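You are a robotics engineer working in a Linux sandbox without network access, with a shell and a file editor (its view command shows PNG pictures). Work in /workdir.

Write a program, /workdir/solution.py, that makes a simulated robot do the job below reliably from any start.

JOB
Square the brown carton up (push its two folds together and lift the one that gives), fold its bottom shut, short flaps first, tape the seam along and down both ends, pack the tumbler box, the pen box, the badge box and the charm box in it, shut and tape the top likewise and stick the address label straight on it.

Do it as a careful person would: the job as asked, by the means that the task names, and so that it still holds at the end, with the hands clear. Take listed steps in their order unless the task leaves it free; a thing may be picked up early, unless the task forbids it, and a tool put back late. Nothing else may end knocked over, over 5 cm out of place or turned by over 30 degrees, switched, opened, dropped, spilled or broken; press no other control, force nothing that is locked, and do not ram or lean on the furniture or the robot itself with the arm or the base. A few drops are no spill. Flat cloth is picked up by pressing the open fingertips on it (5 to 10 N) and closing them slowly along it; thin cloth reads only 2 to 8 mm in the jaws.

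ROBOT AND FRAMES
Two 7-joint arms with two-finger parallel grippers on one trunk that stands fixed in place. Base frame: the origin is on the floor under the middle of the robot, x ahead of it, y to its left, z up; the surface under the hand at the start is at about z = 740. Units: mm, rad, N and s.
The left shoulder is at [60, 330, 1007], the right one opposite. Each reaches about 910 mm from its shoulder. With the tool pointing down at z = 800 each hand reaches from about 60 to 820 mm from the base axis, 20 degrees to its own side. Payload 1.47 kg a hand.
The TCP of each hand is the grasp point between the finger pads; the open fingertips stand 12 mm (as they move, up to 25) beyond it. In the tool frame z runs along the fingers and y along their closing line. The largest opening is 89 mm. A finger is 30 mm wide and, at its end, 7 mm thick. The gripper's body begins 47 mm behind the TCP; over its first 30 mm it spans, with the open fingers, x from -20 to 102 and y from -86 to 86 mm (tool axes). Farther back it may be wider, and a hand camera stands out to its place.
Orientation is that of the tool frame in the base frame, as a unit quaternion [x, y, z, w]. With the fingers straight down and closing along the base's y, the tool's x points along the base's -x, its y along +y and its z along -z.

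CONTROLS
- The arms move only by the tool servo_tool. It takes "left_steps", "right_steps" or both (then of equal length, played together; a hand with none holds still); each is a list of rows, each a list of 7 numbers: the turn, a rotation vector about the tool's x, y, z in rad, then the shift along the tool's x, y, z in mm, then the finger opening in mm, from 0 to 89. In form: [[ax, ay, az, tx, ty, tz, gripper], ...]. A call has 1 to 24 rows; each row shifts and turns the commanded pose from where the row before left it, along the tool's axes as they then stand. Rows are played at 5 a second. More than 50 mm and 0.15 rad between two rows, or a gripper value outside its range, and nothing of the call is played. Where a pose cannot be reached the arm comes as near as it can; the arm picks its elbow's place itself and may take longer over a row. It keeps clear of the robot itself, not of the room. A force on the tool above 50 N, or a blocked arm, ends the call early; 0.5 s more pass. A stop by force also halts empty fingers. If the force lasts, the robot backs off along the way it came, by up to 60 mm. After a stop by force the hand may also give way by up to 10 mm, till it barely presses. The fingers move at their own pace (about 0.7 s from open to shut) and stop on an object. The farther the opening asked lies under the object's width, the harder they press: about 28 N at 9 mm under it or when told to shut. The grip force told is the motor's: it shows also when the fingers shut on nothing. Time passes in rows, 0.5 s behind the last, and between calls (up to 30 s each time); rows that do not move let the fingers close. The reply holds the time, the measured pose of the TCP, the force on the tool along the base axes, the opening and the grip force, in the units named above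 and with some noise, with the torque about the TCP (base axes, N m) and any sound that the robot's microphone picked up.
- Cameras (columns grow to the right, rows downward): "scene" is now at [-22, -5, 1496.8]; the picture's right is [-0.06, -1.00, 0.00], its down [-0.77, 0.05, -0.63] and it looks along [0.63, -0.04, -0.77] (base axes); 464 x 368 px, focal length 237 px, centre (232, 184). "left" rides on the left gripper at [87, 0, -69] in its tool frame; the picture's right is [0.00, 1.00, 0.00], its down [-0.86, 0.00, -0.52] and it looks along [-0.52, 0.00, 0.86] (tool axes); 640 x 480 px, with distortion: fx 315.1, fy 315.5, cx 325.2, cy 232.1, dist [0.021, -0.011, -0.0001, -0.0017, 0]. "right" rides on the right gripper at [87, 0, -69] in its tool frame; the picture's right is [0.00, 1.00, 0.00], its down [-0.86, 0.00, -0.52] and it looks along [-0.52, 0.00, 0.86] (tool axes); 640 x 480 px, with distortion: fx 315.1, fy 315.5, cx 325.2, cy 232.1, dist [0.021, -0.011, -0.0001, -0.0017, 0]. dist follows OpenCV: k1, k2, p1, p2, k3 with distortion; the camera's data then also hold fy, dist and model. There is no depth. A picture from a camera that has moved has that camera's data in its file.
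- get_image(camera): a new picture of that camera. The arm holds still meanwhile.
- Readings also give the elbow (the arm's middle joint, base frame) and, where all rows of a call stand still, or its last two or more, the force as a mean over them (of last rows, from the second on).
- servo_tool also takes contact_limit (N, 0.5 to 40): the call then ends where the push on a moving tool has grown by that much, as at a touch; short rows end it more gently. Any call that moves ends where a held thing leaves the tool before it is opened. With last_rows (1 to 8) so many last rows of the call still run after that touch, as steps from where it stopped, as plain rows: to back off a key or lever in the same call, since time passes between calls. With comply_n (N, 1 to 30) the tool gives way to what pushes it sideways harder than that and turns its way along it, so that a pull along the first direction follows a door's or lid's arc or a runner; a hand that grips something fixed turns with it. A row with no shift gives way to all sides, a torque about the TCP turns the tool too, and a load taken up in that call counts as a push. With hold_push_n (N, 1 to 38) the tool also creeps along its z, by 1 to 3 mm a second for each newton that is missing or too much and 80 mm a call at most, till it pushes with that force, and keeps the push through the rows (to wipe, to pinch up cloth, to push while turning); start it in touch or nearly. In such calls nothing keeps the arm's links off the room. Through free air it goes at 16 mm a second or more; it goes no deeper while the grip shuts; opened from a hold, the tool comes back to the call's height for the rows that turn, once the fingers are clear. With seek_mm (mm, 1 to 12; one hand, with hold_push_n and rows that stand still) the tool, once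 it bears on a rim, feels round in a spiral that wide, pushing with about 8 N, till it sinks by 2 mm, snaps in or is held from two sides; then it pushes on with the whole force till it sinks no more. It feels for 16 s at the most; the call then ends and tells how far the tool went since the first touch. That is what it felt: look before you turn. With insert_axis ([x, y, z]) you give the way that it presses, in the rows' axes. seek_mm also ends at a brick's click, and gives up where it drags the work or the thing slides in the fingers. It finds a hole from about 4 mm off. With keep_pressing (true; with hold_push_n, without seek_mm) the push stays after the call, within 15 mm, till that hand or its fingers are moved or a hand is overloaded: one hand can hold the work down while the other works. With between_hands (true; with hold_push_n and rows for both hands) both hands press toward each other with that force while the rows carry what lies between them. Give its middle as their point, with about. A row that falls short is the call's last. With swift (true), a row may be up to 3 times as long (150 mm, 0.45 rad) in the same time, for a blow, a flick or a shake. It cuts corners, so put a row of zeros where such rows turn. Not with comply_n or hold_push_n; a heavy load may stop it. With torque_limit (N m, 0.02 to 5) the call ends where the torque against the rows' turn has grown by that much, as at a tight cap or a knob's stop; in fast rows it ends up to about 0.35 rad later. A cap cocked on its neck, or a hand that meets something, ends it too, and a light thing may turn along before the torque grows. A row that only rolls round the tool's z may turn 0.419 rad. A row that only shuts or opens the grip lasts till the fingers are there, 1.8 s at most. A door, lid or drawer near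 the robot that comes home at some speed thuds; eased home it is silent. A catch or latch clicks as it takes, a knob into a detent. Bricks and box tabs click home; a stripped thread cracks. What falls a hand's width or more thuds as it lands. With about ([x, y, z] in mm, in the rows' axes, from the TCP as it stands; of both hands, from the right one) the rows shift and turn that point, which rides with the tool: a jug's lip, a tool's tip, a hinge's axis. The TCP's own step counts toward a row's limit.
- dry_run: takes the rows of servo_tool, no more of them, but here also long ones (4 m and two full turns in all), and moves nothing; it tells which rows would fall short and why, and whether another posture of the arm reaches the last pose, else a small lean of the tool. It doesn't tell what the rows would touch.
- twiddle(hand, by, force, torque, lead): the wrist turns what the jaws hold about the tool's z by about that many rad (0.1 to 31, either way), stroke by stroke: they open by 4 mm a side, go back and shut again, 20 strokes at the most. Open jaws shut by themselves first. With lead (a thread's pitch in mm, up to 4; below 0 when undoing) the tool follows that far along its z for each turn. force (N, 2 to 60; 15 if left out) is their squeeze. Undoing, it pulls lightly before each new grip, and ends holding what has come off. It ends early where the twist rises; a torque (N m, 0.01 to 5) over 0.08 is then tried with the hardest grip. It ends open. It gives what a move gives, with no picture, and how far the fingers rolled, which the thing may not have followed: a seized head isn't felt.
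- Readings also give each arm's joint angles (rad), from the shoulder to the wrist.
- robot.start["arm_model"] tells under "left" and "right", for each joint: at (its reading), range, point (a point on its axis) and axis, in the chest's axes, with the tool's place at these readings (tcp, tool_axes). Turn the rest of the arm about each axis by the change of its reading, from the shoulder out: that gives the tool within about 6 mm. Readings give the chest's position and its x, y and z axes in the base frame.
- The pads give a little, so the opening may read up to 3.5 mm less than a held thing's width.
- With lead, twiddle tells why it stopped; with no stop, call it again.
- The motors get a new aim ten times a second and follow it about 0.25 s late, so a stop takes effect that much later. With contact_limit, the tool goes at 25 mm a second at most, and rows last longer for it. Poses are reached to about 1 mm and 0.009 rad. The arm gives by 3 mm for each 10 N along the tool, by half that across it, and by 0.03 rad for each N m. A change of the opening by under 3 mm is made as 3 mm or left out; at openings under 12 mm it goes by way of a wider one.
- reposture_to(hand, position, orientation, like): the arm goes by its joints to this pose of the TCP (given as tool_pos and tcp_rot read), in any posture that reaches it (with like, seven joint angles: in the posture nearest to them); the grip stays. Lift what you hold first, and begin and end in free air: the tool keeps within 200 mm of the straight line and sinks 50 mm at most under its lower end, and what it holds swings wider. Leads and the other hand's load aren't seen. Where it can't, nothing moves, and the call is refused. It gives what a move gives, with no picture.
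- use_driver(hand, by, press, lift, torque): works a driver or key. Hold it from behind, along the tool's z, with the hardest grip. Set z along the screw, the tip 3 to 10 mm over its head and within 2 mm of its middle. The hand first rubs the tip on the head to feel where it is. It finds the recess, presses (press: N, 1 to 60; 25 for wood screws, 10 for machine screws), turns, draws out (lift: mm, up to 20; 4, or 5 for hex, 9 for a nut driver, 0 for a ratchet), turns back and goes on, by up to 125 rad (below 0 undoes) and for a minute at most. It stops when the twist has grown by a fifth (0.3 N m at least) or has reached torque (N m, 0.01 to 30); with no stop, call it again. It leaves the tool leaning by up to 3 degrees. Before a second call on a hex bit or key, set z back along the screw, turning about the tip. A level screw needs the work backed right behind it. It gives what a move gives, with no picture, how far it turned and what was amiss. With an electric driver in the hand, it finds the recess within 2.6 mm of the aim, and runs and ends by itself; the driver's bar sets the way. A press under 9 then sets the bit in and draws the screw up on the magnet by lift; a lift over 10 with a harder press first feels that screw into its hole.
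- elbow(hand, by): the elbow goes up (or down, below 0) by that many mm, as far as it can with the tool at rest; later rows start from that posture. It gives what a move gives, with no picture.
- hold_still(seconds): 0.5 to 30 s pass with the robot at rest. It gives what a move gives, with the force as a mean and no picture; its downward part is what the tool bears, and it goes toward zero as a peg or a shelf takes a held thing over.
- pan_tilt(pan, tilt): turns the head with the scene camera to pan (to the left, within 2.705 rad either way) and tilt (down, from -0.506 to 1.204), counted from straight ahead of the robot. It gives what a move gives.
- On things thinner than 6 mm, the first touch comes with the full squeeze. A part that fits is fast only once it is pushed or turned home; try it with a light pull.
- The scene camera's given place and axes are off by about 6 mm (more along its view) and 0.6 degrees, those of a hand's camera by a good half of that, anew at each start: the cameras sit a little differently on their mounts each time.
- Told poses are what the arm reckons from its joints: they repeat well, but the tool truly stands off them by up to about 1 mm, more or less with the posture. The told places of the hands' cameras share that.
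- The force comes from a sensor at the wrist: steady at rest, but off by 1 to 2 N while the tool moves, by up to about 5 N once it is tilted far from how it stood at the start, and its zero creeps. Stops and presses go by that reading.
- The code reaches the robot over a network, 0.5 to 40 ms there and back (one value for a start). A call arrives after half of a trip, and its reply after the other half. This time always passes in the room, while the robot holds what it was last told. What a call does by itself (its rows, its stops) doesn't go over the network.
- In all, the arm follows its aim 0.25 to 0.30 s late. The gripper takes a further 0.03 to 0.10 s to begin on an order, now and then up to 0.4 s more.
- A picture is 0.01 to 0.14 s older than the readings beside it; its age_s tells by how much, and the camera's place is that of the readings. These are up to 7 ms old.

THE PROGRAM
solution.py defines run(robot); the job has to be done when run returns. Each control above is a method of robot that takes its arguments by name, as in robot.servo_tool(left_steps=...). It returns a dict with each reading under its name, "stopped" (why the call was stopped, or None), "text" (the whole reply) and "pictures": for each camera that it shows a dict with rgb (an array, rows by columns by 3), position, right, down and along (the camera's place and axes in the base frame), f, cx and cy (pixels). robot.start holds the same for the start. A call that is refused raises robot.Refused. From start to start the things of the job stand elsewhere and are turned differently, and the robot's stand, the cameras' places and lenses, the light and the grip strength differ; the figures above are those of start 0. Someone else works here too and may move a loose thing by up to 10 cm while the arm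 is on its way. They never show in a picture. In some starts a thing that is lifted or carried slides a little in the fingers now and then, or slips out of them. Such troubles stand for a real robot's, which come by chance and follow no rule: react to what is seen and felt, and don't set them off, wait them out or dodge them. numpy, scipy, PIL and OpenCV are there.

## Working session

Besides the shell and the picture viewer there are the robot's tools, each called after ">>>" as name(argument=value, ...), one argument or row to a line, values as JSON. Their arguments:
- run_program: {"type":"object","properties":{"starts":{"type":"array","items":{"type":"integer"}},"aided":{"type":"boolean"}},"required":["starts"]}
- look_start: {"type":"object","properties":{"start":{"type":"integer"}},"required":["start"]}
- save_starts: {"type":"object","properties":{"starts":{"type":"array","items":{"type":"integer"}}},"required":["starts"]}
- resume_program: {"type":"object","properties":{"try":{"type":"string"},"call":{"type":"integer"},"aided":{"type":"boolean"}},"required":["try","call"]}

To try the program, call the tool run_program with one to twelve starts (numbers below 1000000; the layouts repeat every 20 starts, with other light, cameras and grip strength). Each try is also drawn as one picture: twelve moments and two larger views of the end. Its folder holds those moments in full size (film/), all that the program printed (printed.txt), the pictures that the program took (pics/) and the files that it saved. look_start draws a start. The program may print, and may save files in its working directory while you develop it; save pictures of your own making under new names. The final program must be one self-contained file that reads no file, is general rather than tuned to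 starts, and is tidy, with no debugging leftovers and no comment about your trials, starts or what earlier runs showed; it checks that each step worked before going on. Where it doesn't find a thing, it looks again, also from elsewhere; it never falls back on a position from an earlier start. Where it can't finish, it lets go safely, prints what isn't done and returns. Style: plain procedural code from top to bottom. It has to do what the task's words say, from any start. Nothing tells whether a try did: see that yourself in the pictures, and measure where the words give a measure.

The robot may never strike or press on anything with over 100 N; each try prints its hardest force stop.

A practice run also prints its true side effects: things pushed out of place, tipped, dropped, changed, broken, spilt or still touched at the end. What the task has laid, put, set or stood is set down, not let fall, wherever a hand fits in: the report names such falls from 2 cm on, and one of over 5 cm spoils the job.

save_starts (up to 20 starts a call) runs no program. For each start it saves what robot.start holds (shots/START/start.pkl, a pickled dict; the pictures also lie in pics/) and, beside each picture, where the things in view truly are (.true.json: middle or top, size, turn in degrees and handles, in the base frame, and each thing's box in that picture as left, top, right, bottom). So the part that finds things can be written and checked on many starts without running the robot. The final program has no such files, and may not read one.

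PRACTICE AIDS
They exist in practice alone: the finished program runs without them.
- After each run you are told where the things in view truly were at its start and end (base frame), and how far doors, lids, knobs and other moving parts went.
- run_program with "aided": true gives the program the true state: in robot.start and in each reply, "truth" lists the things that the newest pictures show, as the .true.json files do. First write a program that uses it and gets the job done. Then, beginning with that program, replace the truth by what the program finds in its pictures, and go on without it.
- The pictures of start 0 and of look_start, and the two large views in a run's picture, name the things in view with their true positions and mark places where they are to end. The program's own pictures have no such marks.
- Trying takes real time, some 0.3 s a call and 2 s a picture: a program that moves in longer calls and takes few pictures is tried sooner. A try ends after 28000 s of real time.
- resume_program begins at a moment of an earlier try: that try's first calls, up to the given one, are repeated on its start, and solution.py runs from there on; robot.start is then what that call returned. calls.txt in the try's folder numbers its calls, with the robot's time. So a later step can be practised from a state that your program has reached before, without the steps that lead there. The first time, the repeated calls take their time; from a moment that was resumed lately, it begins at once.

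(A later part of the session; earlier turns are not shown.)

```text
truly, parts that move: brown carton back wall turns from 90 (shut) to 0 (open) degrees: 178 at the start, 49.4 to 178 on the way, 90.1 at the end; brown carton back top flap turns from 90 (shut) to 0 (open) degrees: 0 at the start, 0 to 2 on the way, 1 at the end; brown carton back bottom flap turns from 90 (shut) to 0 (open) degrees: 0 at the start, 0 to 90.3 on the way, 51.3 at the end; brown carton front top flap turns from 90 (shut) to 0 (open) degrees: 0 at the start, 0 to 1.1 on the way, 0.5 at the end; brown carton left wall turns from 90 (shut) to 0 (open) degrees: 2 at the start, 2 to 130.6 on the way, 89.9 at the end; brown carton left top flap turns from 90 (shut) to 0 (open) degrees: 0 at the start, -0.1 to 0 on the way, -0.1 at the end; brown carton front bottom flap turns from 90 (shut) to 0 (open) degrees: 0 at the start, 0 to 90.3 on the way, 51.4 at the end; brown carton left bottom flap turns from 90 (shut) to 0 (open) degrees: 0 at the start, 0 to 102.8 on the way, 87.4 at the end
A stroke of tape was broken off: the gun or the carton has shifted.
A stroke of tape was broken off: the gun or the carton has shifted.
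A stroke of tape was broken off: the gun or the carton has shifted.
A stroke of tape was broken off: the gun or the carton has shifted.
A stroke of tape was broken off: the gun or the carton has shifted.
A stroke of tape was broken off: the gun or the carton has shifted.
A stroke of tape was broken off: the gun or the carton has shifted.
Stopped: the tape does not run along the seam and down both ends. Not done: taping the bottom, turning the carton over, packing the boxes, folding the top, taping the top, sticking the label on.

start 110: the program ran to its end; ended at 1124 s after 561 calls; force stops 0; side effects: none; picture: runs/054_start110/film.png
truly, at the start (base frame, mm): brown carton middle [500.0, -134.0, 742.0], turned -100.0 degrees; tumbler box middle [620.0, 163.0, 768.0], turned -74.0 degrees; brown carton inside top [456.0, -126.0, 828.0], turned -100.0 degrees; pen box middle [493.0, 39.0, 752.0], turned 174.0 degrees; badge box middle [476.0, 167.0, 755.0], turned 29.0 degrees; charm box middle [406.0, 255.0, 752.0], turned 162.0 degrees; address label middle [740.0, 105.0, 830.0], turned -107.0 degrees; brown carton left bottom flap middle [417.0, -84.0, 749.0], turned to 0.0 degrees (shut 90.0, open 0.0); brown carton front bottom flap middle [407.0, -118.0, 742.0], turned to 0.0 degrees (shut 90.0, open 0.0); brown carton left wall middle [505.0, -99.0, 749.0], turned to 2.0 degrees (shut 90.0, open 0.0); brown carton left top flap middle [594.0, -114.0, 749.0], turned to 0.0 degrees (shut 90.0, open 0.0); brown carton back bottom flap middle [378.0, -285.0, 752.0], turned to 0.0 degrees (shut 90.0, open 0.0); brown carton front top flap middle [592.0, -150.0, 742.0], turned to 0.0 degrees (shut 90.0, open 0.0); brown carton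 back wall middle [471.0, -301.0, 752.0], turned to 178.0 degrees (shut 90.0, open 0.0); brown carton back top flap middle [563.0, -317.0, 752.0], turned to 0.0 degrees (shut 90.0, open 0.0); label block middle [740.0, 105.0, 785.0], turned -107.0 degrees
truly, at the end (base frame, mm): brown carton middle [573.0, -192.0, 792.0], turned -62.0 degrees; address label middle [528.0, -215.0, 845.0], turned -152.0 degrees; blue tape gun middle [588.0, -525.0, 769.0], turned 21.0 degrees; brown carton back wall middle [420.0, -274.0, 792.0], turned to 90.3 degrees (shut 90.0, open 0.0); brown carton back top flap middle [458.0, -254.0, 843.0], turned to 89.9 degrees (shut 90.0, open 0.0)
truly, parts that move: brown carton left bottom flap turns from 90 (shut) to 0 (open) degrees: 0 at the start, 0 to 105.3 on the way, 89.7 at the end; brown carton front bottom flap turns from 90 (shut) to 0 (open) degrees: 0 at the start, 0 to 90.3 on the way, 90 at the end; brown carton left wall turns from 90 (shut) to 0 (open) degrees: 2 at the start, 2 to 131.2 on the way, 89.7 at the end; brown carton left top flap turns from 90 (shut) to 0 (open) degrees: 0 at the start, 0 to 104.2 on the way, 89.7 at the end; brown carton back bottom flap turns from 90 (shut) to 0 (open) degrees: 0 at the start, 0 to 90.3 on the way, 90 at the end; brown carton front top flap turns from 90 (shut) to 0 (open) degrees: 0 at the start, 0 to 90.3 on the way, 90 at the end; brown carton back wall turns from 90 (shut) to 0 (open) degrees: 178 at the start, 48.8 to 178 on the way, 90.3 at the end; brown carton back top flap turns from 90 (shut) to 0 (open) degrees: 0 at the start, 0 to 90.3 on the way, 89.9 at the end
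The carton is packed, taped and labelled.

start 103: the program ran to its end; ended at 1315 s after 642 calls; force stops 0; side effects: none; picture: runs/054_start103/film.png
truly, at the start (base frame, mm): brown carton middle [521.0, -339.0, 742.0], turned -9.0 degrees; tumbler box middle [607.0, 192.0, 768.0], turned 175.0 degrees; brown carton inside top [514.0, -383.0, 828.0], turned -9.0 degrees; pen box middle [525.0, -37.0, 752.0], turned -20.0 degrees; badge box middle [538.0, 88.0, 755.0], turned 104.0 degrees; charm box middle [678.0, -153.0, 752.0], turned -145.0 degrees; address label middle [705.0, 17.0, 830.0], turned -108.0 degrees; brown carton left wall middle [486.0, -334.0, 749.0], turned to 2.0 degrees (shut 90.0, open 0.0); brown carton left top flap middle [500.0, -245.0, 749.0], turned to 0.0 degrees (shut 90.0, open 0.0); label block middle [705.0, 17.0, 785.0], turned -108.0 degrees; brown carton left bottom flap middle [472.0, -423.0, 749.0], turned to 0.0 degrees (shut 90.0, open 0.0); brown carton front top flap middle [536.0, -247.0, 742.0], turned to 0.0 degrees (shut 90.0, open 0.0); brown carton front bottom flap middle [506.0, -432.0, 742.0], turned to 0.0 degrees (shut 90.0, open 0.0); brown carton back wall middle [689.0, -366.0, 752.0], turned to 178.0 degrees (shut 90.0, open 0.0); brown carton back top flap middle [703.0, -273.0, 752.0], turned to 0.0 degrees (shut 90.0, open 0.0); brown carton back bottom flap middle [674.0, -459.0, 752.0], turned to 0.0 degrees (shut 90.0, open 0.0)
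truly, at the end (base frame, mm): brown carton middle [426.0, -275.0, 876.0], turned -62.0 degrees; tumbler box middle [607.0, 192.0, 768.0], turned 175.0 degrees; brown carton inside top [503.0, -234.0, 921.0], turned -62.0 degrees; pen box middle [435.0, 91.0, 752.0], turned 59.0 degrees; badge box middle [538.0, 88.0, 755.0], turned 104.0 degrees; address label middle [705.0, 17.0, 830.0], turned -108.0 degrees; brown carton front bottom flap middle [464.0, -254.0, 927.0], turned to 89.9 degrees (shut 90.0, open 0.0); brown carton front top flap middle [426.0, -275.0, 783.0], turned to -0.1 degrees (shut 90.0, open 0.0); brown carton back bottom flap middle [539.0, -210.0, 927.0], turned to 89.9 degrees (shut 90.0, open 0.0); brown carton left bottom flap middle [466.0, -162.0, 923.0], turned to 89.7 degrees (shut 90.0, open 0.0)
truly, parts that move: brown carton left wall turns from 90 (shut) to 0 (open) degrees: 2 at the start, 2 to 131.1 on the way, 91.3 at the end; brown carton left top flap turns from 90 (shut) to 0 (open) degrees: 0 at the start, 0 to 0.4 on the way, 0.1 at the end; brown carton left bottom flap turns from 90 (shut) to 0 (open) degrees: 0 at the start, 0 to 105.4 on the way, 89.7 at the end; brown carton front top flap turns from 90 (shut) to 0 (open) degrees: 0 at the start, -0.2 to 1 on the way, -0.1 at the end; brown carton front bottom flap turns from 90 (shut) to 0 (open) degrees: 0 at the start, 0 to 90.3 on the way, 89.9 at the end; brown carton back wall turns from 90 (shut) to 0 (open) degrees: 178 at the start, 48.9 to 178 on the way, 88.7 at the end; brown carton back top flap turns from 90 (shut) to 0 (open) degrees: 0 at the start, -0.4 to 1.9 on the way, 1.4 at the end; brown carton back bottom flap turns from 90 (shut) to 0 (open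) degrees: 0 at the start, 0 to 90.3 on the way, 89.9 at the end
A stroke of tape was broken off: the gun or the carton has shifted.
A stroke of tape was broken off: the gun or the carton has shifted.
A stroke of tape was broken off: the gun or the carton has shifted.
A stroke of tape was broken off: the gun or the carton has shifted.
A stroke of tape was broken off: the gun or the carton has shifted.
A stroke of tape was broken off: the gun or the carton has shifted.
A stroke of tape was broken off: the gun or the carton has shifted.
Stopped: the tape does not run along the seam and down both ends. Not done: taping the bottom, turning the carton over, packing the boxes, folding the top, taping the top, sticking the label on.

start 116: the program ran to its end; ended at 1302 s after 670 calls; force stops 0; side effects: none; picture: runs/054_start116/film.png
truly, at the start (base frame, mm): brown carton middle [531.0, -226.0, 742.0], turned -91.0 degrees; tumbler box middle [559.0, 215.0, 768.0], turned 29.0 degrees; brown carton inside top [486.0, -225.0, 828.0], turned -91.0 degrees; pen box middle [436.0, 18.0, 752.0], turned -93.0 degrees; badge box middle [570.0, -39.0, 755.0], turned 84.0 degrees; charm box middle [715.0, -77.0, 752.0], turned 153.0 degrees; address label middle [703.0, 60.0, 830.0], turned -94.0 degrees; brown carton front bottom flap middle [437.0, -223.0, 742.0], turned to 0.0 degrees (shut 90.0, open 0.0); brown carton back bottom flap middle [433.0, -393.0, 752.0], turned to 0.0 degrees (shut 90.0, open 0.0); brown carton left bottom flap middle [442.0, -188.0, 749.0], turned to 0.0 degrees (shut 90.0, open 0.0); label block middle [703.0, 60.0, 785.0], turned -94.0 degrees; brown carton back wall middle [527.0, -395.0, 752.0], turned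 to 178.0 degrees (shut 90.0, open 0.0); brown carton left wall middle [532.0, -190.0, 749.0], turned to 2.0 degrees (shut 90.0, open 0.0); brown carton left top flap middle [622.0, -193.0, 749.0], turned to 0.0 degrees (shut 90.0, open 0.0); brown carton front top flap middle [625.0, -228.0, 742.0], turned to 0.0 degrees (shut 90.0, open 0.0); brown carton back top flap middle [621.0, -398.0, 752.0], turned to 0.0 degrees (shut 90.0, open 0.0)
truly, at the end (base frame, mm): brown carton middle [428.0, -274.0, 876.0], turned -61.0 degrees; tumbler box middle [559.0, 215.0, 768.0], turned 29.0 degrees; brown carton inside top [504.0, -232.0, 921.0], turned -61.0 degrees; pen box middle [407.0, 96.0, 752.0], turned -119.0 degrees; badge box middle [570.0, -39.0, 755.0], turned 84.0 degrees; charm box middle [715.0, -77.0, 752.0], turned 153.0 degrees; address label middle [703.0, 60.0, 830.0], turned -94.0 degrees; brown carton front bottom flap middle [466.0, -253.0, 927.0], turned to 89.9 degrees (shut 90.0, open 0.0); blue tape gun middle [596.0, -606.0, 769.0], turned 22.0 degrees; brown carton front top flap middle [428.0, -274.0, 783.0], turned to 0.3 degrees (shut 90.0, open 0.0); brown carton back bottom flap middle [542.0, -209.0, 927.0], turned to 89.9 degrees (shut 90.0, open 0.0)
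truly, parts that move: brown carton front bottom flap turns from 90 (shut) to 0 (open) degrees: 0 at the start, 0 to 90.3 on the way, 89.9 at the end; brown carton back bottom flap turns from 90 (shut) to 0 (open) degrees: 0 at the start, 0 to 90.3 on the way, 89.9 at the end; brown carton left bottom flap turns from 90 (shut) to 0 (open) degrees: 0 at the start, 0 to 102.5 on the way, 89.7 at the end; brown carton back wall turns from 90 (shut) to 0 (open) degrees: 178 at the start, 49.2 to 178 on the way, 89.4 at the end; brown carton left wall turns from 90 (shut) to 0 (open) degrees: 2 at the start, 2 to 130.8 on the way, 90.6 at the end; brown carton left top flap turns from 90 (shut) to 0 (open) degrees: 0 at the start, 0 to 0.5 on the way, 0.4 at the end; brown carton front top flap turns from 90 (shut) to 0 (open) degrees: 0 at the start, -0.3 to 0.9 on the way, 0.3 at the end; brown carton back top flap turns from 90 (shut) to 0 (open) degrees: 0 at the start, 0 to 1.9 on the way, 1.3 at the end
A stroke of tape was broken off: the gun or the carton has shifted.
A stroke of tape was broken off: the gun or the carton has shifted.
A stroke of tape was broken off: the gun or the carton has shifted.
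A stroke of tape was broken off: the gun or the carton has shifted.
A stroke of tape was broken off: the gun or the carton has shifted.
A stroke of tape was broken off: the gun or the carton has shifted.
A stroke of tape was broken off: the gun or the carton has shifted.
Stopped: the tape does not run along the seam and down both ends. Not done: taping the bottom, turning the carton over, packing the boxes, folding the top, taping the top, sticking the label on.
```

```bash
cd /workdir/runs; for s in 116; do n=$(grep -n "== run_tape" 054_start$s/log.txt | head -1 | cut -d: -f1); sed -n "$((n-6)),$((n+75))p" 054_start$s/log.txt | cut -c1-170; done
```

```text
287 take_gun<tape_seam r [ 556 -636  822] F[ 0.1  0.4 -4. ] w21.9  
287 == poise_gun 928.5
290 poise_gun<tape_seam r [ 453 -566 1021] F[ 0.4  0.1 -3.6] w21.9 g28  
294 SWING right [-0.6 -0.4 -0.   2.5  0.9  0.6  1.8] [ 1.5 -0.8 -1.7  1.4  0.4  1.4 -0.4] True
296 poise_gun<tape_seam r [ 582 -379 1188] F[ 0.2  0.3 -4. ] w21.9 g28  
298 ELBOW right [  75.9 -499.9 1250.9] [ 125.9 -612.9 1072.7] [1.64, -1.43, -1.08, 1.75, -0.52, 1.18, 0.3]
299 == run_tape 928.5
299 == touch_right_end 928.5
301 touch_right_end<run_tape r [ 661 -522 1064] F[ 0.2  0.3 -4. ] w21.9 g28  
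306 touch_right_end<run_tape r [ 660 -523  966] F[ 0.2  0.  -3.9] w21.9 g28  
309 touch_right_end<run_tape r [ 648 -501  966] F[ 0.7 -0.8 -4.1] w21.9 g27 : rip STOP stopped in row 12 (right hand): the force on the tool changed by as much as was ask
309    -> touch_right_end -4.6
309 == allow_for_slide -4.585266758710573
309    -> allow_for_slide -3.0
309 == roll -8.0
310 roll<run_tape r [ 649 -499  968] F[ 2.2 -4.5 -3.8] w21.9 g28  
310 roll<run_tape r [ 647 -498  969] F[ 4.1 -7.2 -3.1] w21.9 g28  
311 roll<run_tape r [ 647 -497  968] F[ 4.1 -7.1 -3.2] w21.9 g28  
312 roll<run_tape r [ 647 -496  969] F[ 3.9 -6.8 -3.5] w21.9 g28  
313 roll<run_tape r [ 646 -495  969] F[ 4.2 -7.3 -3.5] w21.9 g28  
314 roll<run_tape r [ 645 -494  981] F[ 4.1 -6.8 -4.8] w21.9 g28  
315 roll<run_tape r [ 644 -491  981] F[ 3.7 -5.5 -4.5] w21.9 g28  
315 roll<run_tape r [ 644 -491  981] F[ 4.1 -7.3 -4.4] w21.9 g28  
316 roll<run_tape r [ 644 -489  981] F[ 4.1 -6.8 -3.9] w21.9 g28 : rip 
317 roll<run_tape r [ 642 -489  982] F[ 4.4 -7.  -4.3] w21.9 g28  
318 roll<run_tape r [ 642 -487  995] F[ 3.7 -6.2 -4.8] w22.5 g28  
319 roll<run_tape r [ 641 -484  995] F[ 3.9 -5.8 -4.3] w22.5 g28  
320 roll<run_tape r [ 640 -483  995] F[ 4.1 -6.6 -3.8] w22.5 g28  
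320 roll<run_tape r [ 639 -482  996] F[ 4.3 -6.8 -4.1] w22.5 g27  
321 roll<run_tape r [ 639 -482  996] F[ 4.4 -7.1 -3.4] w22.5 g28  
322 roll<run_tape r [ 638 -480 1007] F[ 3.9 -6.5 -4.7] w22.5 g28 : rip 
323 roll<run_tape r [ 637 -480 1007] F[ 4.5 -7.3 -4.4] w22.5 g28  
323    -> roll 17.7
325 round_corner<run_tape r [ 630 -465 1039] F[ 3.6 -5.7 -4.7] w22.5 g28  
326 round_corner<run_tape r [ 630 -461 1045] F[ 1.3 -1.6 -3.8] w21.9 g28  
328 round_corner<run_tape r [ 630 -460 1050] F[ 0.3  0.  -4.1] w21.9 g28  
332 run_tape<tape_seam r [ 598 -404 1114] F[ 0.6  0.  -4.2] w21.9 g28  
332 == roll -2
333 roll<run_tape r [ 598 -404 1103] F[ 0.4  0.  -3.9] w21.9 g28  
334 roll<run_tape r [ 598 -404 1097] F[ 1.6 -1.9 -2.9] w21.9 g28  
334 roll<run_tape r [ 598 -405 1090] F[ 0.9 -2.1 -4.2] w21.9 g27  
335 roll<run_tape r [ 598 -404 1084] F[ 1.7 -2.2 -3.5] w21.9 g28  
335 RAISED roll RuntimeError('the gun or the carton has shifted') 
335 RAISED run_tape RuntimeError('the gun or the carton has shifted') 
335 == lift_gun 928.5
336 back_off<lift_gun r [ 598 -402 1125] F[ 0.3 -0.1 -4. ] w21.9 g28  
337 back_off<lift_gun r [ 599 -402 1145] F[ 0.3  0.  -4. ] w21.9 g28  
340 lift_gun<tape_seam r [ 582 -377 1190] F[ 0.4  0.1 -4. ] w21.9 g28 : snap 
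340 == lay_gun_down
344 SWING right [ 1.4 -1.1 -0.9  2.1 -1.3  1.  -0. ] [-0.7 -0.4  0.   2.5  0.9  0.6  1.8] True
346 travel<lay_gun_down r [ 558 -641  999] F[ 0.2  0.2 -4.1] w21.9 g28  
348 lay_gun_down<tape_seam r [ 559 -640  833] F[ 0.2  0.  -4.1] w21.9 g28  
348 == lower right
350 lower<lay_gun_down r [ 559 -639  784] F[ 0.3  0.4 -4. ] w21.9 g28  
353 lower<lay_gun_down r [ 559 -640  773] F[ 0.6  0.  -2.3] w21.9 g28  STOP stopped in row 11 (right hand): the force on the tool changed by as much as was asked; the com
353    -> lower 0.3
354 set_jaws<release r [ 559 -639  773] F[0.4 0.4 0.1] w55.5 g0  
355 back_off<lay_gun_down r [ 546 -644  788] F[0.4 0.2 0.2] w55.5  
358 back_off<lay_gun_down r [ 549 -644  950] F[0.4 0.3 0.1] w55.5  
359 back_off<tape_seam l [ 459 -160 1050] F[ 1.  -0.3  0.8] w75.9  
359 == keep_gun_at_home
364 travel<look r [ 554 -582 1031] F[0.1 0.3 0.3] w88.8  
364 SPOT v14 gun [ 597.8 -607.5] 22.1 form 0 clear true [596.0, -608.0, 769.0] 22.0
364 == is_taped 928.5
371 travel<park l [ 330  460 1019] F[-0.2 -0.8  0.6] w75.9  
373 travel<look r [ 456 -239 1139] F[0.5 0.1 0.1] w88.8  
373 SPOT v15 carton [ 492.5 -212.1] 120.4 form 0 clear true [ 496.5 -213.   876. ] 120.0 kbf=53 kw=90 fbf=52 ftf=1 lbf=88 ltf=-0 lw=90 rbf=88 rw=90
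373 == tape_share
373    -> tape_share 0.0
373    -> is_taped False
373 == centre_carton 928.5
373 == turn_carton
377 travel<turn_carton l [404 -61 902] F[ 0.9 -0.2  0.6] w45.3  
384 travel<turn_carton r [ 584 -363  905] F[0.5 0.1 0.3] w45.3  
385 turn_carton<persist l [410 -70 888] F[ 0.7 -0.5  0.6] w45.3 r [ 579 -354  890] F[0.4 0.1 0.4] w45.3  
386 turn_carton<persist l [417 -85 887] F[-9.9 15.6  6.8] w46.8 r [ 570 -345  890] F[  9.8 -14.6   0.1] w45.9  
388 turn_carton<persist l [ 425 -102  901] F[-9.3 15.2 -0.7] w46.5 r [ 577 -362  908] F[ 10.3 -15.6   0.1] w46.5  
390 turn_carton<persist l [ 425 -102  887] F[-0.4  2.3  2.1] w45.3 r [ 577 -364  892] F[ 1.6 -2.1 -0.7] w45.3  STOP stopped in row 11 (left hand): the force on the tool c
392 release_carton<turn_carton l [419 -90 887] F[ 0.7 -0.6  0.6] w45.3 r [ 584 -375  893] F[0.3 0.  0.1] w45.3  
393 release_carton<turn_carton l [407 -72 887] F[ 0.6 -0.4  0.7] w45.3 r [ 595 -395  893] F[0.3 0.  0.2] w45.3  
397 travel<park l [ 328  460 1022] F[-0.2 -0.7  0.2] w45.3  
403 travel<look r [ 450 -240 1201] F[0.4 0.2 0.3] w88.8  
```

```bash
cd /workdir/runs; for s in 100 103 105 106 109 113 114 115 116 118 119; do echo "--- $s"; grep -B1 "RAISED roll" 054_start$s/log.txt | grep -v RAISED | grep -v '^--' | cut -c1-120; done; diff ../tmp/src_046/p6_tape.py ../src/p6_tape.py | head -150
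```

```text
--- 100
367 roll<run_tape r [ 638 -484 1007] F[ 4.1 -5.3 -5.7] w22.0 g28  
529 roll<run_tape r [357  33 996] F[1.3 2.7 5.2] w23.1 g28 : rip 
670 roll<run_tape r [ 640 -474  981] F[ 3.  -2.  -5.5] w22.0 g28  
808 roll<run_tape r [ 643 -471  982] F[ 3.7 -3.5 -4.9] w22.0 g28  
--- 103
419 roll<run_tape r [ 604 -408 1083] F[ 2.1 -3.2 -5. ] w22.0 g28  
526 roll<run_tape r [ 639 -463  982] F[ 2.1 -2.6 -5.7] w22.0 g28 : rip 
674 roll<run_tape r [ 635 -476  984] F[ 2.  -2.8 -4.8] w22.0 g28  
814 roll<run_tape r [ 634 -478  980] F[ 1.5 -1.8 -6.6] w22.0 g28 : rip 
954 roll<run_tape r [ 635 -474  982] F[ 1.3 -1.  -6.1] w22.0 g27  
1094 roll<run_tape r [ 635 -477  982] F[ 0.6 -0.9 -6. ] w22.0 g28  
1235 roll<run_tape r [ 636 -476  982] F[ 1.4 -2.  -6.5] w22.0 g28 : rip 
--- 105
529 roll<run_tape r [ 622 -422  981] F[ 1.7 -3.8 -4.3] w22.1 g28 : rip 
659 roll<run_tape r [ 624 -424  980] F[ 2.5 -4.6 -4. ] w22.1 g27  
788 roll<run_tape r [ 618 -425  980] F[ 2.3 -3.  -4.5] w22.1 g28  
919 roll<run_tape r [ 618 -428  980] F[ 1.7 -3.6 -4.2] w22.1 g28 : rip 
1054 roll<run_tape r [ 618 -428  981] F[ 1.6 -3.7 -4.3] w22.1 g28  
1197 roll<run_tape r [ 620 -426  981] F[ 1.3 -3.5 -4.1] w22.1 g28  
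--- 106
380 roll<run_tape r [ 516 -217 1103] F[ 2.  -5.7 -3. ] w22.4 g28  
524 roll<run_tape r [ 656 -477  983] F[ 1.  -3.5 -4.2] w22.1 g28  
810 roll<run_tape r [ 658 -482  981] F[ 0.7 -3.4 -4.4] w22.1 g28  
946 roll<run_tape r [ 655 -478  982] F[ 1.4 -4.2 -4.4] w22.1 g28  
1229 roll<run_tape r [ 656 -479  981] F[ 0.8 -3.3 -4.2] w22.1 g28 : rip 
--- 109
479 roll<run_tape r [ 631 -482  996] F[ 2.2 -4.8 -4.2] w22.0 g26  
614 roll<run_tape r [ 626 -475  960] F[ 0.  -0.4  0.2] w0.0 g21  
798 roll<run_tape r [ 630 -481 1008] F[ 2.9 -6.3 -4.3] w22.4 g26  
939 roll<run_tape r [ 627 -477 1008] F[ 3.  -5.9 -4.2] w22.4 g26  
1079 roll<run_tape r [ 628 -479 1007] F[ 3.2 -6.9 -3.9] w22.4 g25  
1350 roll<run_tape r [ 627 -478 1007] F[ 3.2 -5.6 -4.1] w22.4 g26  
--- 113
377 roll<run_tape r [ 596 -407 1084] F[ 1.  -1.7 -3.9] w22.0 g23  
618 roll<run_tape r [ 641 -478  981] F[ 1.6 -3.3 -4.1] w22.0 g23 : rip 
759 roll<run_tape r [ 636 -475  982] F[ 2.  -3.6 -4. ] w22.0 g23  
894 roll<run_tape r [ 635 -473  966] F[ 0.3 -1.5 -3.7] w22.0 g23  
1028 roll<run_tape r [ 634 -480  984] F[ 1.8 -3.4 -3.9] w22.0 g23  
1164 roll<run_tape r [ 634 -477  982] F[ 1.8 -3.4 -4.1] w22.0 g22  
--- 114
374 roll<run_tape r [ 654 -481 1008] F[ 2.7 -6.  -4.6] w22.5 g28 : rip 
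516 roll<run_tape r [ 508 -201 1105] F[ 3.1 -5.4 -3.6] w22.5 g28  
--- 115
334 roll<run_tape r [ 537 -289 1100] F[ 2.4 -2.9 -3.9] w22.4 g28  
470 roll<run_tape r [ 635 -480  980] F[ 1.9 -3.2 -4.4] w22.0 g28 : rip 
--- 116
335 roll<run_tape r [ 598 -404 1084] F[ 1.7 -2.2 -3.5] w21.9 g28  
488 roll<run_tape r [ 598 -409 1084] F[ 2.1 -2.7 -3.7] w21.9 g28  
661 roll<run_tape r [ 489 -216 1106] F[ 2.6 -3.  -4. ] w21.9 g28  
807 roll<run_tape r [ 641 -476  982] F[ 2.5 -2.2 -4.4] w21.9 g28 : rip 
947 roll<run_tape r [ 635 -474  981] F[ 3.  -2.7 -4. ] w21.9 g28 : rip 
1088 roll<run_tape r [ 636 -474  981] F[ 2.6 -3.  -4.3] w21.9 g27  
1224 roll<run_tape r [ 634 -473  981] F[ 2.4 -1.7 -4.2] w21.9 g28  
--- 118
378 roll<run_tape r [ 658 -438 1010] F[ 3.9 -7.2 -3.6] w22.0 g28  
534 roll<run_tape r [ 621 -368 1087] F[ 0.4 -0.6 -3.9] w22.0 g28  
668 roll<run_tape r [ 656 -437  983] F[ 2.2 -2.5 -4.7] w22.0 g28  
1011 roll<run_tape r [ 662 -438  984] F[ 1.9 -2.5 -4.4] w22.0 g28  
1145 roll<run_tape r [ 658 -436  983] F[ 1.7 -2.8 -4.2] w22.0 g28  
1283 roll<run_tape r [ 652 -442  982] F[ 2.1 -4.3 -3.8] w22.0 g28  
--- 119
339 roll<run_tape r [ 629 -353 1087] F[ 0.7 -0.6 -4.7] w22.0 g25  
495 roll<run_tape r [ 629 -365 1086] F[ 0.3  0.1 -5. ] w22.0 g25  
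637 roll<run_tape r [ 667 -441 1010] F[ 3.4 -6.1 -5. ] w22.4 g25  
798 roll<run_tape r [ 629 -365 1086] F[-0.2  0.1 -5.2] w22.0 g25  
953 roll<run_tape r [ 629 -368 1088] F[ 1.  -1.9 -4.7] w22.0 g25  
1097 roll<run_tape r [ 668 -436 1009] F[ 2.8 -4.6 -5.6] w22.4 g24  
1243 roll<run_tape r [ 669 -439 1009] F[ 3.3 -5.5 -5.7] w22.4 g24  
7a8
> BRIDGING_POSTURE = np.array([0.7, 0.2, 0.15, 1.9, 0.15, 0.5, -0.3])        # the left elbow high, clear of the right wrist
31c32,33
<     return gun_pose(in_carton(along, 0, height), -seam * cos(angle) - Z * sin(angle), Z * cos(angle) - seam * sin(angle))
---
>     ahead = -seam * cos(angle) - Z * sin(angle)
>     return gun_pose(in_carton(along, 0, height) - state['slide'] * ahead, ahead, Z * cos(angle) - seam * sin(angle))
52c54
<     return [hovering_pose(top, angle), taping_pose(along - 30, top + 30, angle), taping_pose(along - 30, height, angle)]
---
>     return [hovering_pose(top, angle), taping_pose(along - 30, top + 50, angle), taping_pose(along - 30, height, angle)]
56c58
<     """Off the face that the roller is on, and up."""
---
>     """Off the face that the roller is on, and up. A level gun would bring the wrist against the left shoulder."""
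58c60
<     return [taping_pose(along + 18 * away, height + 15 * (not away), angle), taping_pose(along + 25 * away, top + 90, angle)]
---
>     return [taping_pose(along + 12 * away, height + 15 * (not away), angle), taping_pose(along + 12 * away, top + 45, max(angle, 35))]
70a73,128
> def butt_pose(gun, camera_side, lean, rise=0):
>     """The hand on the butt of a gun that rests on its nose at an angle rise. The fingers point toward the nose by lean."""
>     ahead, up = heading(gun['turn']), heading(gun['turn'] + 90 - 180 * gun['form'])
>     grip = spin(np.cross(Z, ahead), rise) @ (33 * Z - (262 + rise / 4) * ahead)
>     return gun['at'] + 150 * ahead - 16 * up + grip, frame(ahead * sin(lean) - Z * cos(lean), camera_side * ahead), 0
> 
> 
> def turn_gun_round():
>     """Lifts a gun that lies badly by its butt, so that it swings down between the jaws, and lays it down at its own place."""
>     gun, home = things['gun'], state['gun home']
>     for lean, side in itertools.product((15, -10, -30), (-1, 1)):
>         grip = opened(butt_pose(gun, side, lean), 56)
>         hanging = [raised('right', butt_pose(gun, side, other), TABLE + 340) for other in (30, 0)]
>         path = [over(grip), grip, *hanging]
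>         if clearance(filled_in(path), others('gun')) > 8 and reachable('right', path):
>             break
>     else:
>         raise RuntimeError('the tape gun lies out of reach')
>     insist(travel('right', *path))
>     found = match(picture('right'), 'gun', [forms_of('gun')[gun['form']][1]], gun['at'], [gun['turn']])
>     if found['seen'] > 0.5 and np.linalg.norm(found['at'] - gun['at']) < 20:
>         grip = opened(butt_pose(dict(gun, at=found['at'], turn=found['turn']), side, lean), 56)
>     if not (go('right', over(grip), over(grip, 45), step=25) or go('right', grip, contact_limit=8)):
>         set_jaws('right', 0)
>     if has_gun():
>         things.pop('gun')
>         state['load']['right'] = cuboid((160, 140, 285))
>         go('right', *hanging, step=12, twist=4)
>         arc = [butt_pose(home, side * (1 - 2 * gun['form']), 25, rise) for rise in range(80, -1, -10)]
>         if has_gun():
>             insist(travel('right', shifted(arc[0], 25 * Z), *arc) and has_gun())
>         if has_gun():
>             go('right', *arc, step=10, twist=4, contact_limit=9)
>         things['gun'] = home
>     release('right', 56)
>     back_off('right', over(aim('right')))
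> 
> 
> def tip_gun_over(view):
>     """Pushes a gun that stands on its edge onto its side. Its roll is sought at both ends of the handle."""
>     handle = things['gun']
>     ahead = max(heading(handle['turn']), -heading(handle['turn']), key=lambda way: sample(
>         view, coloured(view, 'tape'), handle['at'] + 70 * Z + np.linspace(80, 130, 12)[:, None] * way).sum())
>     middle = handle['at'] + 120 * ahead
>     things['gun'] = block(handle['at'] + 87 * ahead, bearing(ahead), handle['size'])
>     for way, side in itertools.product((np.cross(Z, ahead), np.cross(ahead, Z)), (ahead, -ahead)):
>         path = [tips_at(middle + offset * way + height * Z, frame(-Z, side), 0)
>                 for offset, height in ((-60, 180), (-60, 80), (35, 80), (35, 180))]
>         if (on_table(middle + 110 * way) and gaps((middle + 70 * way)[None], others('gun'))[0] > 50
>                 and clearance(filled_in(path), others('gun')) > 8 and reachable('right', path)):
>             insist(travel('right', *path))
>             go('right', *path[1:3], contact_limit=10)
>             return back_off('right', shifted(aim('right'), 100 * Z))
>     raise RuntimeError('there is no room to lay the tape gun on its side')
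> 
> 
73,75c131,137
<     for _ in range(4):
<         find('gun')
<         rest = opened(resting_gun_pose(things['gun']), 56)
---
>     for _ in range(6):
>         view = find('gun')
>         gun = things['gun']
>         if gun['form'] == 2:
>             tip_gun_over(view)
>             continue
>         rest = opened(resting_gun_pose(gun), 56)
76a139,142
>         path = [ready, rest, raised('right', rest, 1000), carrying_pose()]
>         if not is_home(gun) and (gun['form'] or clearance(filled_in(path), others('gun')) < 8 or not reachable('right', path)):
>             turn_gun_round()
>             continue
78,80c144,146
<         insist(travel('right', ready, rest, raised('right', rest, 1000), carrying_pose()))
<         found = spot(picture('right'), 'gun')
<         if not found or np.linalg.norm(found['at'] - things['gun']['at']) > 20:
---
>         insist(travel('right', *path))
>         found = match(picture('right'), 'gun', [forms_of('gun')[0][1]], gun['at'], [gun['turn']])
>         if found['seen'] < 0.15 or np.linalg.norm(found['at'] - gun['at']) > 20:
84d149
<             state.setdefault('gun home', things['gun'])
87c152
<                 state['load']['right'] = (body - rest[0]) @ rest[1]
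---
>                 state['load']['right'], state['slide'] = (body - rest[0]) @ rest[1], 0
95c160
<     """Lays the gun where it was taken from, if it is still in the hand."""
---
>     """Lays the gun at its own place, if it is still in the hand."""
108a174,178
> def is_home(gun):
>     home = state['gun home']
>     return gun['form'] == 0 and np.linalg.norm(gun['at'] - home['at']) < 25 and abs(wrap(gun['turn'] - home['turn'])) < 15
> 
> 
111c181
<     for _ in range(3):
---
>     for _ in range(4):
113,115c183,184
<         gun, home = things['gun'], state['gun home']
<         if np.linalg.norm(gun['at'] - home['at']) < 25 and abs(wrap(gun['turn'] - home['turn'])) < 15:
<             return state.pop('gun home')
---
>         if is_home(things['gun']):
>             return
130a200
>     take_posture('left', path[0], BRIDGING_POSTURE)
143a214
>     go('left', shifted(aim('left'), 6 * heading(things['carton']['turn']) - 2 * Z), step=3)       # against the roller's last push
162c233,235
<             extra = np.clip(extra + 0.7 * missing * give, -10, 20)
---
>             extra += 0.7 * missing * give
>             if abs(extra) > 20 or reading('right', 'width') > 28:
>                 raise RuntimeError('the gun or the carton has shifted')
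167a241,256
> def allow_for_slide(extra):
>     """A roller that meets the carton early shows that the gun has slid forward in the jaws."""
>     early = max(0, -3 - extra)
>     state['slide'] += early
>     if state['slide'] > 28:
>         raise RuntimeError('the gun has slid too far in the jaws')
>     return extra + early
> 
> 
> def check_tape_runs():
>     """The tape does not take under a roller that stands askew."""
```

```bash
cd /workdir/runs; ls | awk -F_ '{print $1}' | sort | uniq -c | tail -12; for f in 04[4-9]*/log.txt 05[0-2]*/log.txt; do echo "$f $(grep -e '-> roll' $f | awk '{printf "%s ", $4}')"; done
```

```text
      1 043
      2 044
      8 045
     12 046
      2 047
      1 048
      1 049
     12 050
      1 051
      1 052
      6 053
     12 054
044_start10/log.txt 2.2 -0.8 -0.3 0.2 1.1 1.7 0.5 0.7 
044_start11/log.txt -3.2 -0.1 -3.4 7.3 
045_start26/log.txt 
045_start27/log.txt 
045_start33/log.txt 
045_start35/log.txt 
045_start36/log.txt 
045_start37/log.txt 
045_start38/log.txt 
045_start39/log.txt 
046_start100/log.txt -4.0 -3.9 -9.0 5.9 -1.6 -1.5 -3.5 5.9 0.0 0.2 -2.6 5.0 
046_start101/log.txt -3.7 -1.9 -4.1 11.3 0.4 -2.2 -3.4 7.0 
046_start102/log.txt -1.5 0.2 -1.4 6.4 
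046_start103/log.txt -2.2 -0.8 -1.1 8.1 -0.2 0.7 -0.1 4.1 
046_start104/log.txt -3.0 0.5 -1.9 5.9 -1.9 -2.3 -3.9 -1.9 
046_start105/log.txt -0.1 -1.1 -3.2 4.6 1.2 -1.0 -2.1 2.8 
046_start106/log.txt -1.1 -0.6 -3.3 10.0 -0.7 1.1 -2.7 10.2 
046_start107/log.txt -2.6 -1.7 -3.5 10.3 -2.4 0.5 -2.6 2.7 
046_start108/log.txt 0.7 -1.1 -2.2 2.4 -0.6 0.8 -1.4 1.5 
046_start109/log.txt 
046_start111/log.txt 0.3 0.1 -2.8 5.6 0.4 1.6 -1.0 4.2 
046_start112/log.txt -1.4 -3.6 -3.3 8.3 2.7 -3.4 -2.2 4.2 
047_start2/log.txt 
047_start7/log.txt 
048_start2/log.txt 
049_start11/log.txt 
050_start102/log.txt -1.8 -2.6 -4.3 3.7 -3.0 -6.0 -5.8 -0.5 
050_start103/log.txt -3.9 -0.0 -2.8 6.1 -1.1 0.9 -1.4 5.6 
050_start105/log.txt -2.7 -0.6 -2.7 8.6 
050_start106/log.txt -5.9 -6.5 -10.0 4.9 
050_start109/log.txt -3.4 -0.1 -1.2 20.0 0.5 -0.8 2.5 -0.4 
050_start113/log.txt 1.5 -1.2 -2.0 4.5 
050_start114/log.txt -2.6 0.9 -1.2 9.5 0.6 1.6 -1.1 6.4 
050_start115/log.txt -4.3 -0.3 -3.2 7.7 -2.3 1.1 -2.6 5.1 
050_start116/log.txt -1.6 0.3 -3.1 7.0 2.1 0.6 -1.1 5.0 
050_start117/log.txt -2.2 -0.6 -2.7 6.3 -2.3 1.4 -1.7 7.5 
050_start118/log.txt -8.1 -10.0 20.0 20.0 
050_start119/log.txt 
051_start119/log.txt 
052_start105/log.txt 
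```

```bash
cd /workdir/runs; s=110; for n in $(grep -n "== run_tape" 054_start$s/log.txt | cut -d: -f1); do sed -n "$((n)),$((n+85))p" 054_start$s/log.txt | cut -c1-100 | sed 's/<run_tape//' | awk '/lay_gun_down/{exit} {print}'; break; done; diff ../tmp/src_046/p6_tape.py ../src/p6_tape.py | sed -n '150,230p'
```

```text
330 == run_tape 928.5
330 == touch_right_end 928.5
332 touch_right_end r [ 671 -520 1064] F[-1.9  0.7 -4.8] w22.0 g28  
337 touch_right_end r [ 670 -521  966] F[-1.3  0.3 -4.8] w22.0 g28  
340 touch_right_end r [ 657 -498  966] F[-0.5 -1.  -4.7] w22.0 g28 : rip STOP stopped in ro
340    -> touch_right_end -4.4
340 == allow_for_slide -4.447670528491157
340    -> allow_for_slide -3.0
340 == roll -8.0
341 roll r [ 656 -498  968] F[ 1.6 -4.1 -4.7] w22.0 g28  
342 roll r [ 654 -497  969] F[ 3.1 -6.8 -3.8] w22.0 g28  
343 roll r [ 654 -497  969] F[ 3.1 -6.8 -3.9] w22.0 g28  
344 roll r [ 654 -497  970] F[ 3.8 -7.8 -3.6] w22.0 g28  
345 roll r [ 654 -496  982] F[ 2.6 -7.4 -5.6] w22.4 g28  
346 roll r [ 653 -495  996] F[ 2.3 -6.9 -5.9] w22.4 g28 : rip 
347 roll r [ 653 -495  996] F[ 3.4 -8.2 -5.1] w22.4 g29  
348 roll r [ 652 -494 1008] F[ 2.2 -6.2 -5.5] w22.4 g28 : rip 
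349 roll r [ 652 -493 1009] F[ 3.5 -8.  -4.9] w22.4 g28  
349    -> roll 1.2
351 round_corner r [ 645 -480 1041] F[ 2.2 -5.6 -5.6] w22.4 g28  
352 round_corner r [ 644 -477 1046] F[ 0.1 -2.1 -4.4] w22.4 g28 : rip 
353 round_corner r [ 643 -476 1052] F[ 0.5 -1.7 -3.4] w22.0 g27  
354 round_corner r [ 643 -475 1056] F[-1.   0.3 -5. ] w22.0 g28  
358 run_tape<tape_seam r [ 603 -406 1117] F[-1.   0.6 -4.7] w22.0 g28  
358 == roll -2
359 roll r [ 603 -407 1109] F[-0.4 -0.4  3.4] w22.0 g28  
360 roll r [ 603 -407 1108] F[-0.1 -0.5  4.2] w22.0 g28  
362 roll r [ 586 -378 1114] F[-0.9 -0.7  4.1] w22.0 g28 : rip 
364 roll r [ 568 -348 1120] F[ 0.  -0.7  4.6] w22.0 g28 : rip 
366 roll r [ 551 -318 1124] F[ 0.  -0.1  4. ] w22.0 g28 : rip 
367 roll r [ 533 -287 1127] F[ 0.  -0.2  4.4] w22.0 g28 : rip 
369 roll r [ 515 -257 1130] F[ 0.2 -0.6  4.8] w22.0 g28 : rip, rip 
369    -> roll 0.9
369 == allow_for_slide 0.8899374200081326
369    -> allow_for_slide 0.9
369 == hold_beside_seam 928.5
371 RESUMED stopped in row 3 (left hand): the held thing left the tool; the comman [-1.2  1.1 -3.8]
372 back_off<hold_beside_seam l [ 464 -157  987] F[-1.2  1.3 -3.7] w76.8  
372 back_off<hold_beside_seam l [ 464 -157  987] F[-1.2  1.3 -3.7] w76.8  
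374 hold_beside_seam l [ 528 -111  980] F[-1.3  1.3 -2.4] w0.0  
374 == bear_down left 22
376 bear_down<hold_beside_seam l [ 528 -112  955] F[-0.9  1.5 -1.9] w0.0  
376 bear_down<hold_beside_seam l [ 529 -112  955] F[-3.1  4.3  6.6] w0.0  
377 bear_down<hold_beside_seam l [ 529 -112  954] F[-5.3  7.6 17.5] w0.0  
378 bear_down<hold_beside_seam l [ 529 -112  954] F[-5.5  8.6 20.6] w0.0  
378    -> bear_down -0.7
379 hold_beside_seam l [ 528 -111  954] F[ 1.7 -2.8 21.4] w0.0  
379 == roll 0.8899374200081326
382 roll r [ 493 -213 1132] F[-0.1 -0.9  9.7] w22.0 g28  
384 roll r [ 470 -172 1130] F[-0.2 -0.9  7. ] w22.0 g28 : rip, rip 
386 roll r [ 446 -132 1125] F[-0.6 -0.6  4.7] w22.0 g28 : rip 
388 roll r [ 424  -92 1116] F[-0.1 -0.5  4.5] w22.0 g28 : rip 
390 roll r [ 402  -53 1105] F[-0.4 -0.9  4.9] w22.0 g28 : rip 
390    -> roll -2.2
390 == allow_for_slide -2.170376262989662
390    -> allow_for_slide -2.2
395 round_corner r [ 367    6 1060] F[-1.5  2.6 -1.4] w22.0 g28  
400 run_tape<tape_seam r [345  47 993] F[-0.7  0.5 -4.8] w22.0 g28  
400 == roll -2
401 roll r [348  40 994] F[-5.   7.3 -4.1] w22.0 g29 : rip 
402 roll r [348  40 994] F[-5.4  8.2 -4.1] w22.0 g28  
403 roll r [348  39 981] F[-5.6  8.6 -3.9] w22.0 g28 : rip 
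404 roll r [350  36 966] F[-4.4  6.5 -4. ] w22.0 g28  
405 roll r [350  36 966] F[-5.5  7.3 -4. ] w22.0 g28  
406 roll r [350  36 966] F[-5.6  7.8 -4.4] w22.0 g28  
407 roll r [350  35 952] F[-5.8  9.  -4.1] w22.0 g28 : rip 
407    -> roll 4.6
407 == lift_gun 928.5
408 back_off<lift_gun r [346  45 951] F[-0.5  0.5 -5. ] w22.0 g28  
410 back_off<lift_gun r [ 365    9 1108] F[-0.7  0.3 -5.2] w22.0 g28  
414 lift_gun<tape_seam r [ 587 -377 1192] F[-0.5  0.6 -4.7] w22.0 g29 : snap 
>     """The tape does not take under a roller that stands askew."""
>     if not state['rips']:
>         raise RuntimeError('no tape comes off the roll')
>     state['rips'] = 0
> 
> 
187a277,287
> def touch_right_end(top):
>     """Comes down beside the right end and feels for it with the roller. Gives how much farther it is than it seemed."""
>     along, height, angle, _ = taping_stages(top)[0]
>     hover, above, beside = approach_path(top)
>     insist(go('right', hover, above, step=25))
>     state['roller at'], state['rips'] = (along - 30, height, angle), 0
>     insist(go('right', beside, contact_limit=7))
>     go('right', taping_pose(along + 12, height, angle), step=3, contact_limit=4)
>     return (measured('right')[0] - taping_pose(along, height, angle)[0]) @ heading(things['carton']['turn'])
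> 
> 
191,193c291,292
<     insist(go('right', *approach_path(top), step=25))
<     roll(stages[:4], -8)
<     for height in range(2, 30, 5):
---
>     roll(stages[:4], allow_for_slide(touch_right_end(top)) - 5)
>     for height in range(2, 40, 5):
196a296
>     check_tape_runs()
198c298,299
<     extra = roll(stages[4:10], -2)
---
>     extra = allow_for_slide(roll(stages[4:10], -2))
>     check_tape_runs()
200c301,302
<     roll(stages[10:-4], extra)
---
>     allow_for_slide(roll(stages[10:-4], extra))
>     check_tape_runs()
208c310
<     """Draws the gun off the carton, which cuts the tape, and takes it back level, under the left arm."""
---
>     """Draws the gun off the carton, which cuts the tape, and takes it back above it, under the left arm."""
211,213c313,317
<         if back_off('right', *leaving_path(top, along, height, angle)):
<             go('right', shifted(aim('right'), 120 * Z))
<         go('right', taping_pose(min(along, -60), top + 90, angle), hovering_pose(top, 60))
---
>         offset = measured('right')[0] - taping_pose(along, height, angle)[0]
>         path = [shifted(pose, point(offset, max(0, offset[2]))) for pose in leaving_path(top, along, height, angle)]
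>         if back_off('right', *path):
>             go('right', taping_pose(along + 6 * np.sign(along), top + 60, max(angle, 50)), step=10, twist=4)
>         go('right', taping_pose(min(along, -60), top + 90, max(angle, 35)), hovering_pose(top, 60))
228c332
<     if tape_share(find_carton(), [in_carton(along, 0, top) for along in range(-110, 111, 10)]) < 0.7:
---
>     if tape_share(find_carton(), [in_carton(along, 0, top) for along in range(-110, 111, 10)]) < 0.85:
233c337
<         if tape_share(look(hand, tail[-1], 260, 45, aside), tail) < 0.7:
---
>         if tape_share(look(hand, tail[-1], 260, 45, aside), tail) < 0.85:
239c343
<     for _ in range(3):
---
>     for _ in range(7):
251c355,360
<         keep_gun_at_home()
---
>         try:
>             keep_gun_at_home()
>         except RuntimeError as trouble:
>             if has_gun():
>                 raise
>             print('The tape gun is not back in its place: %s.' % trouble)
253a363
>         centre_carton(top)
```

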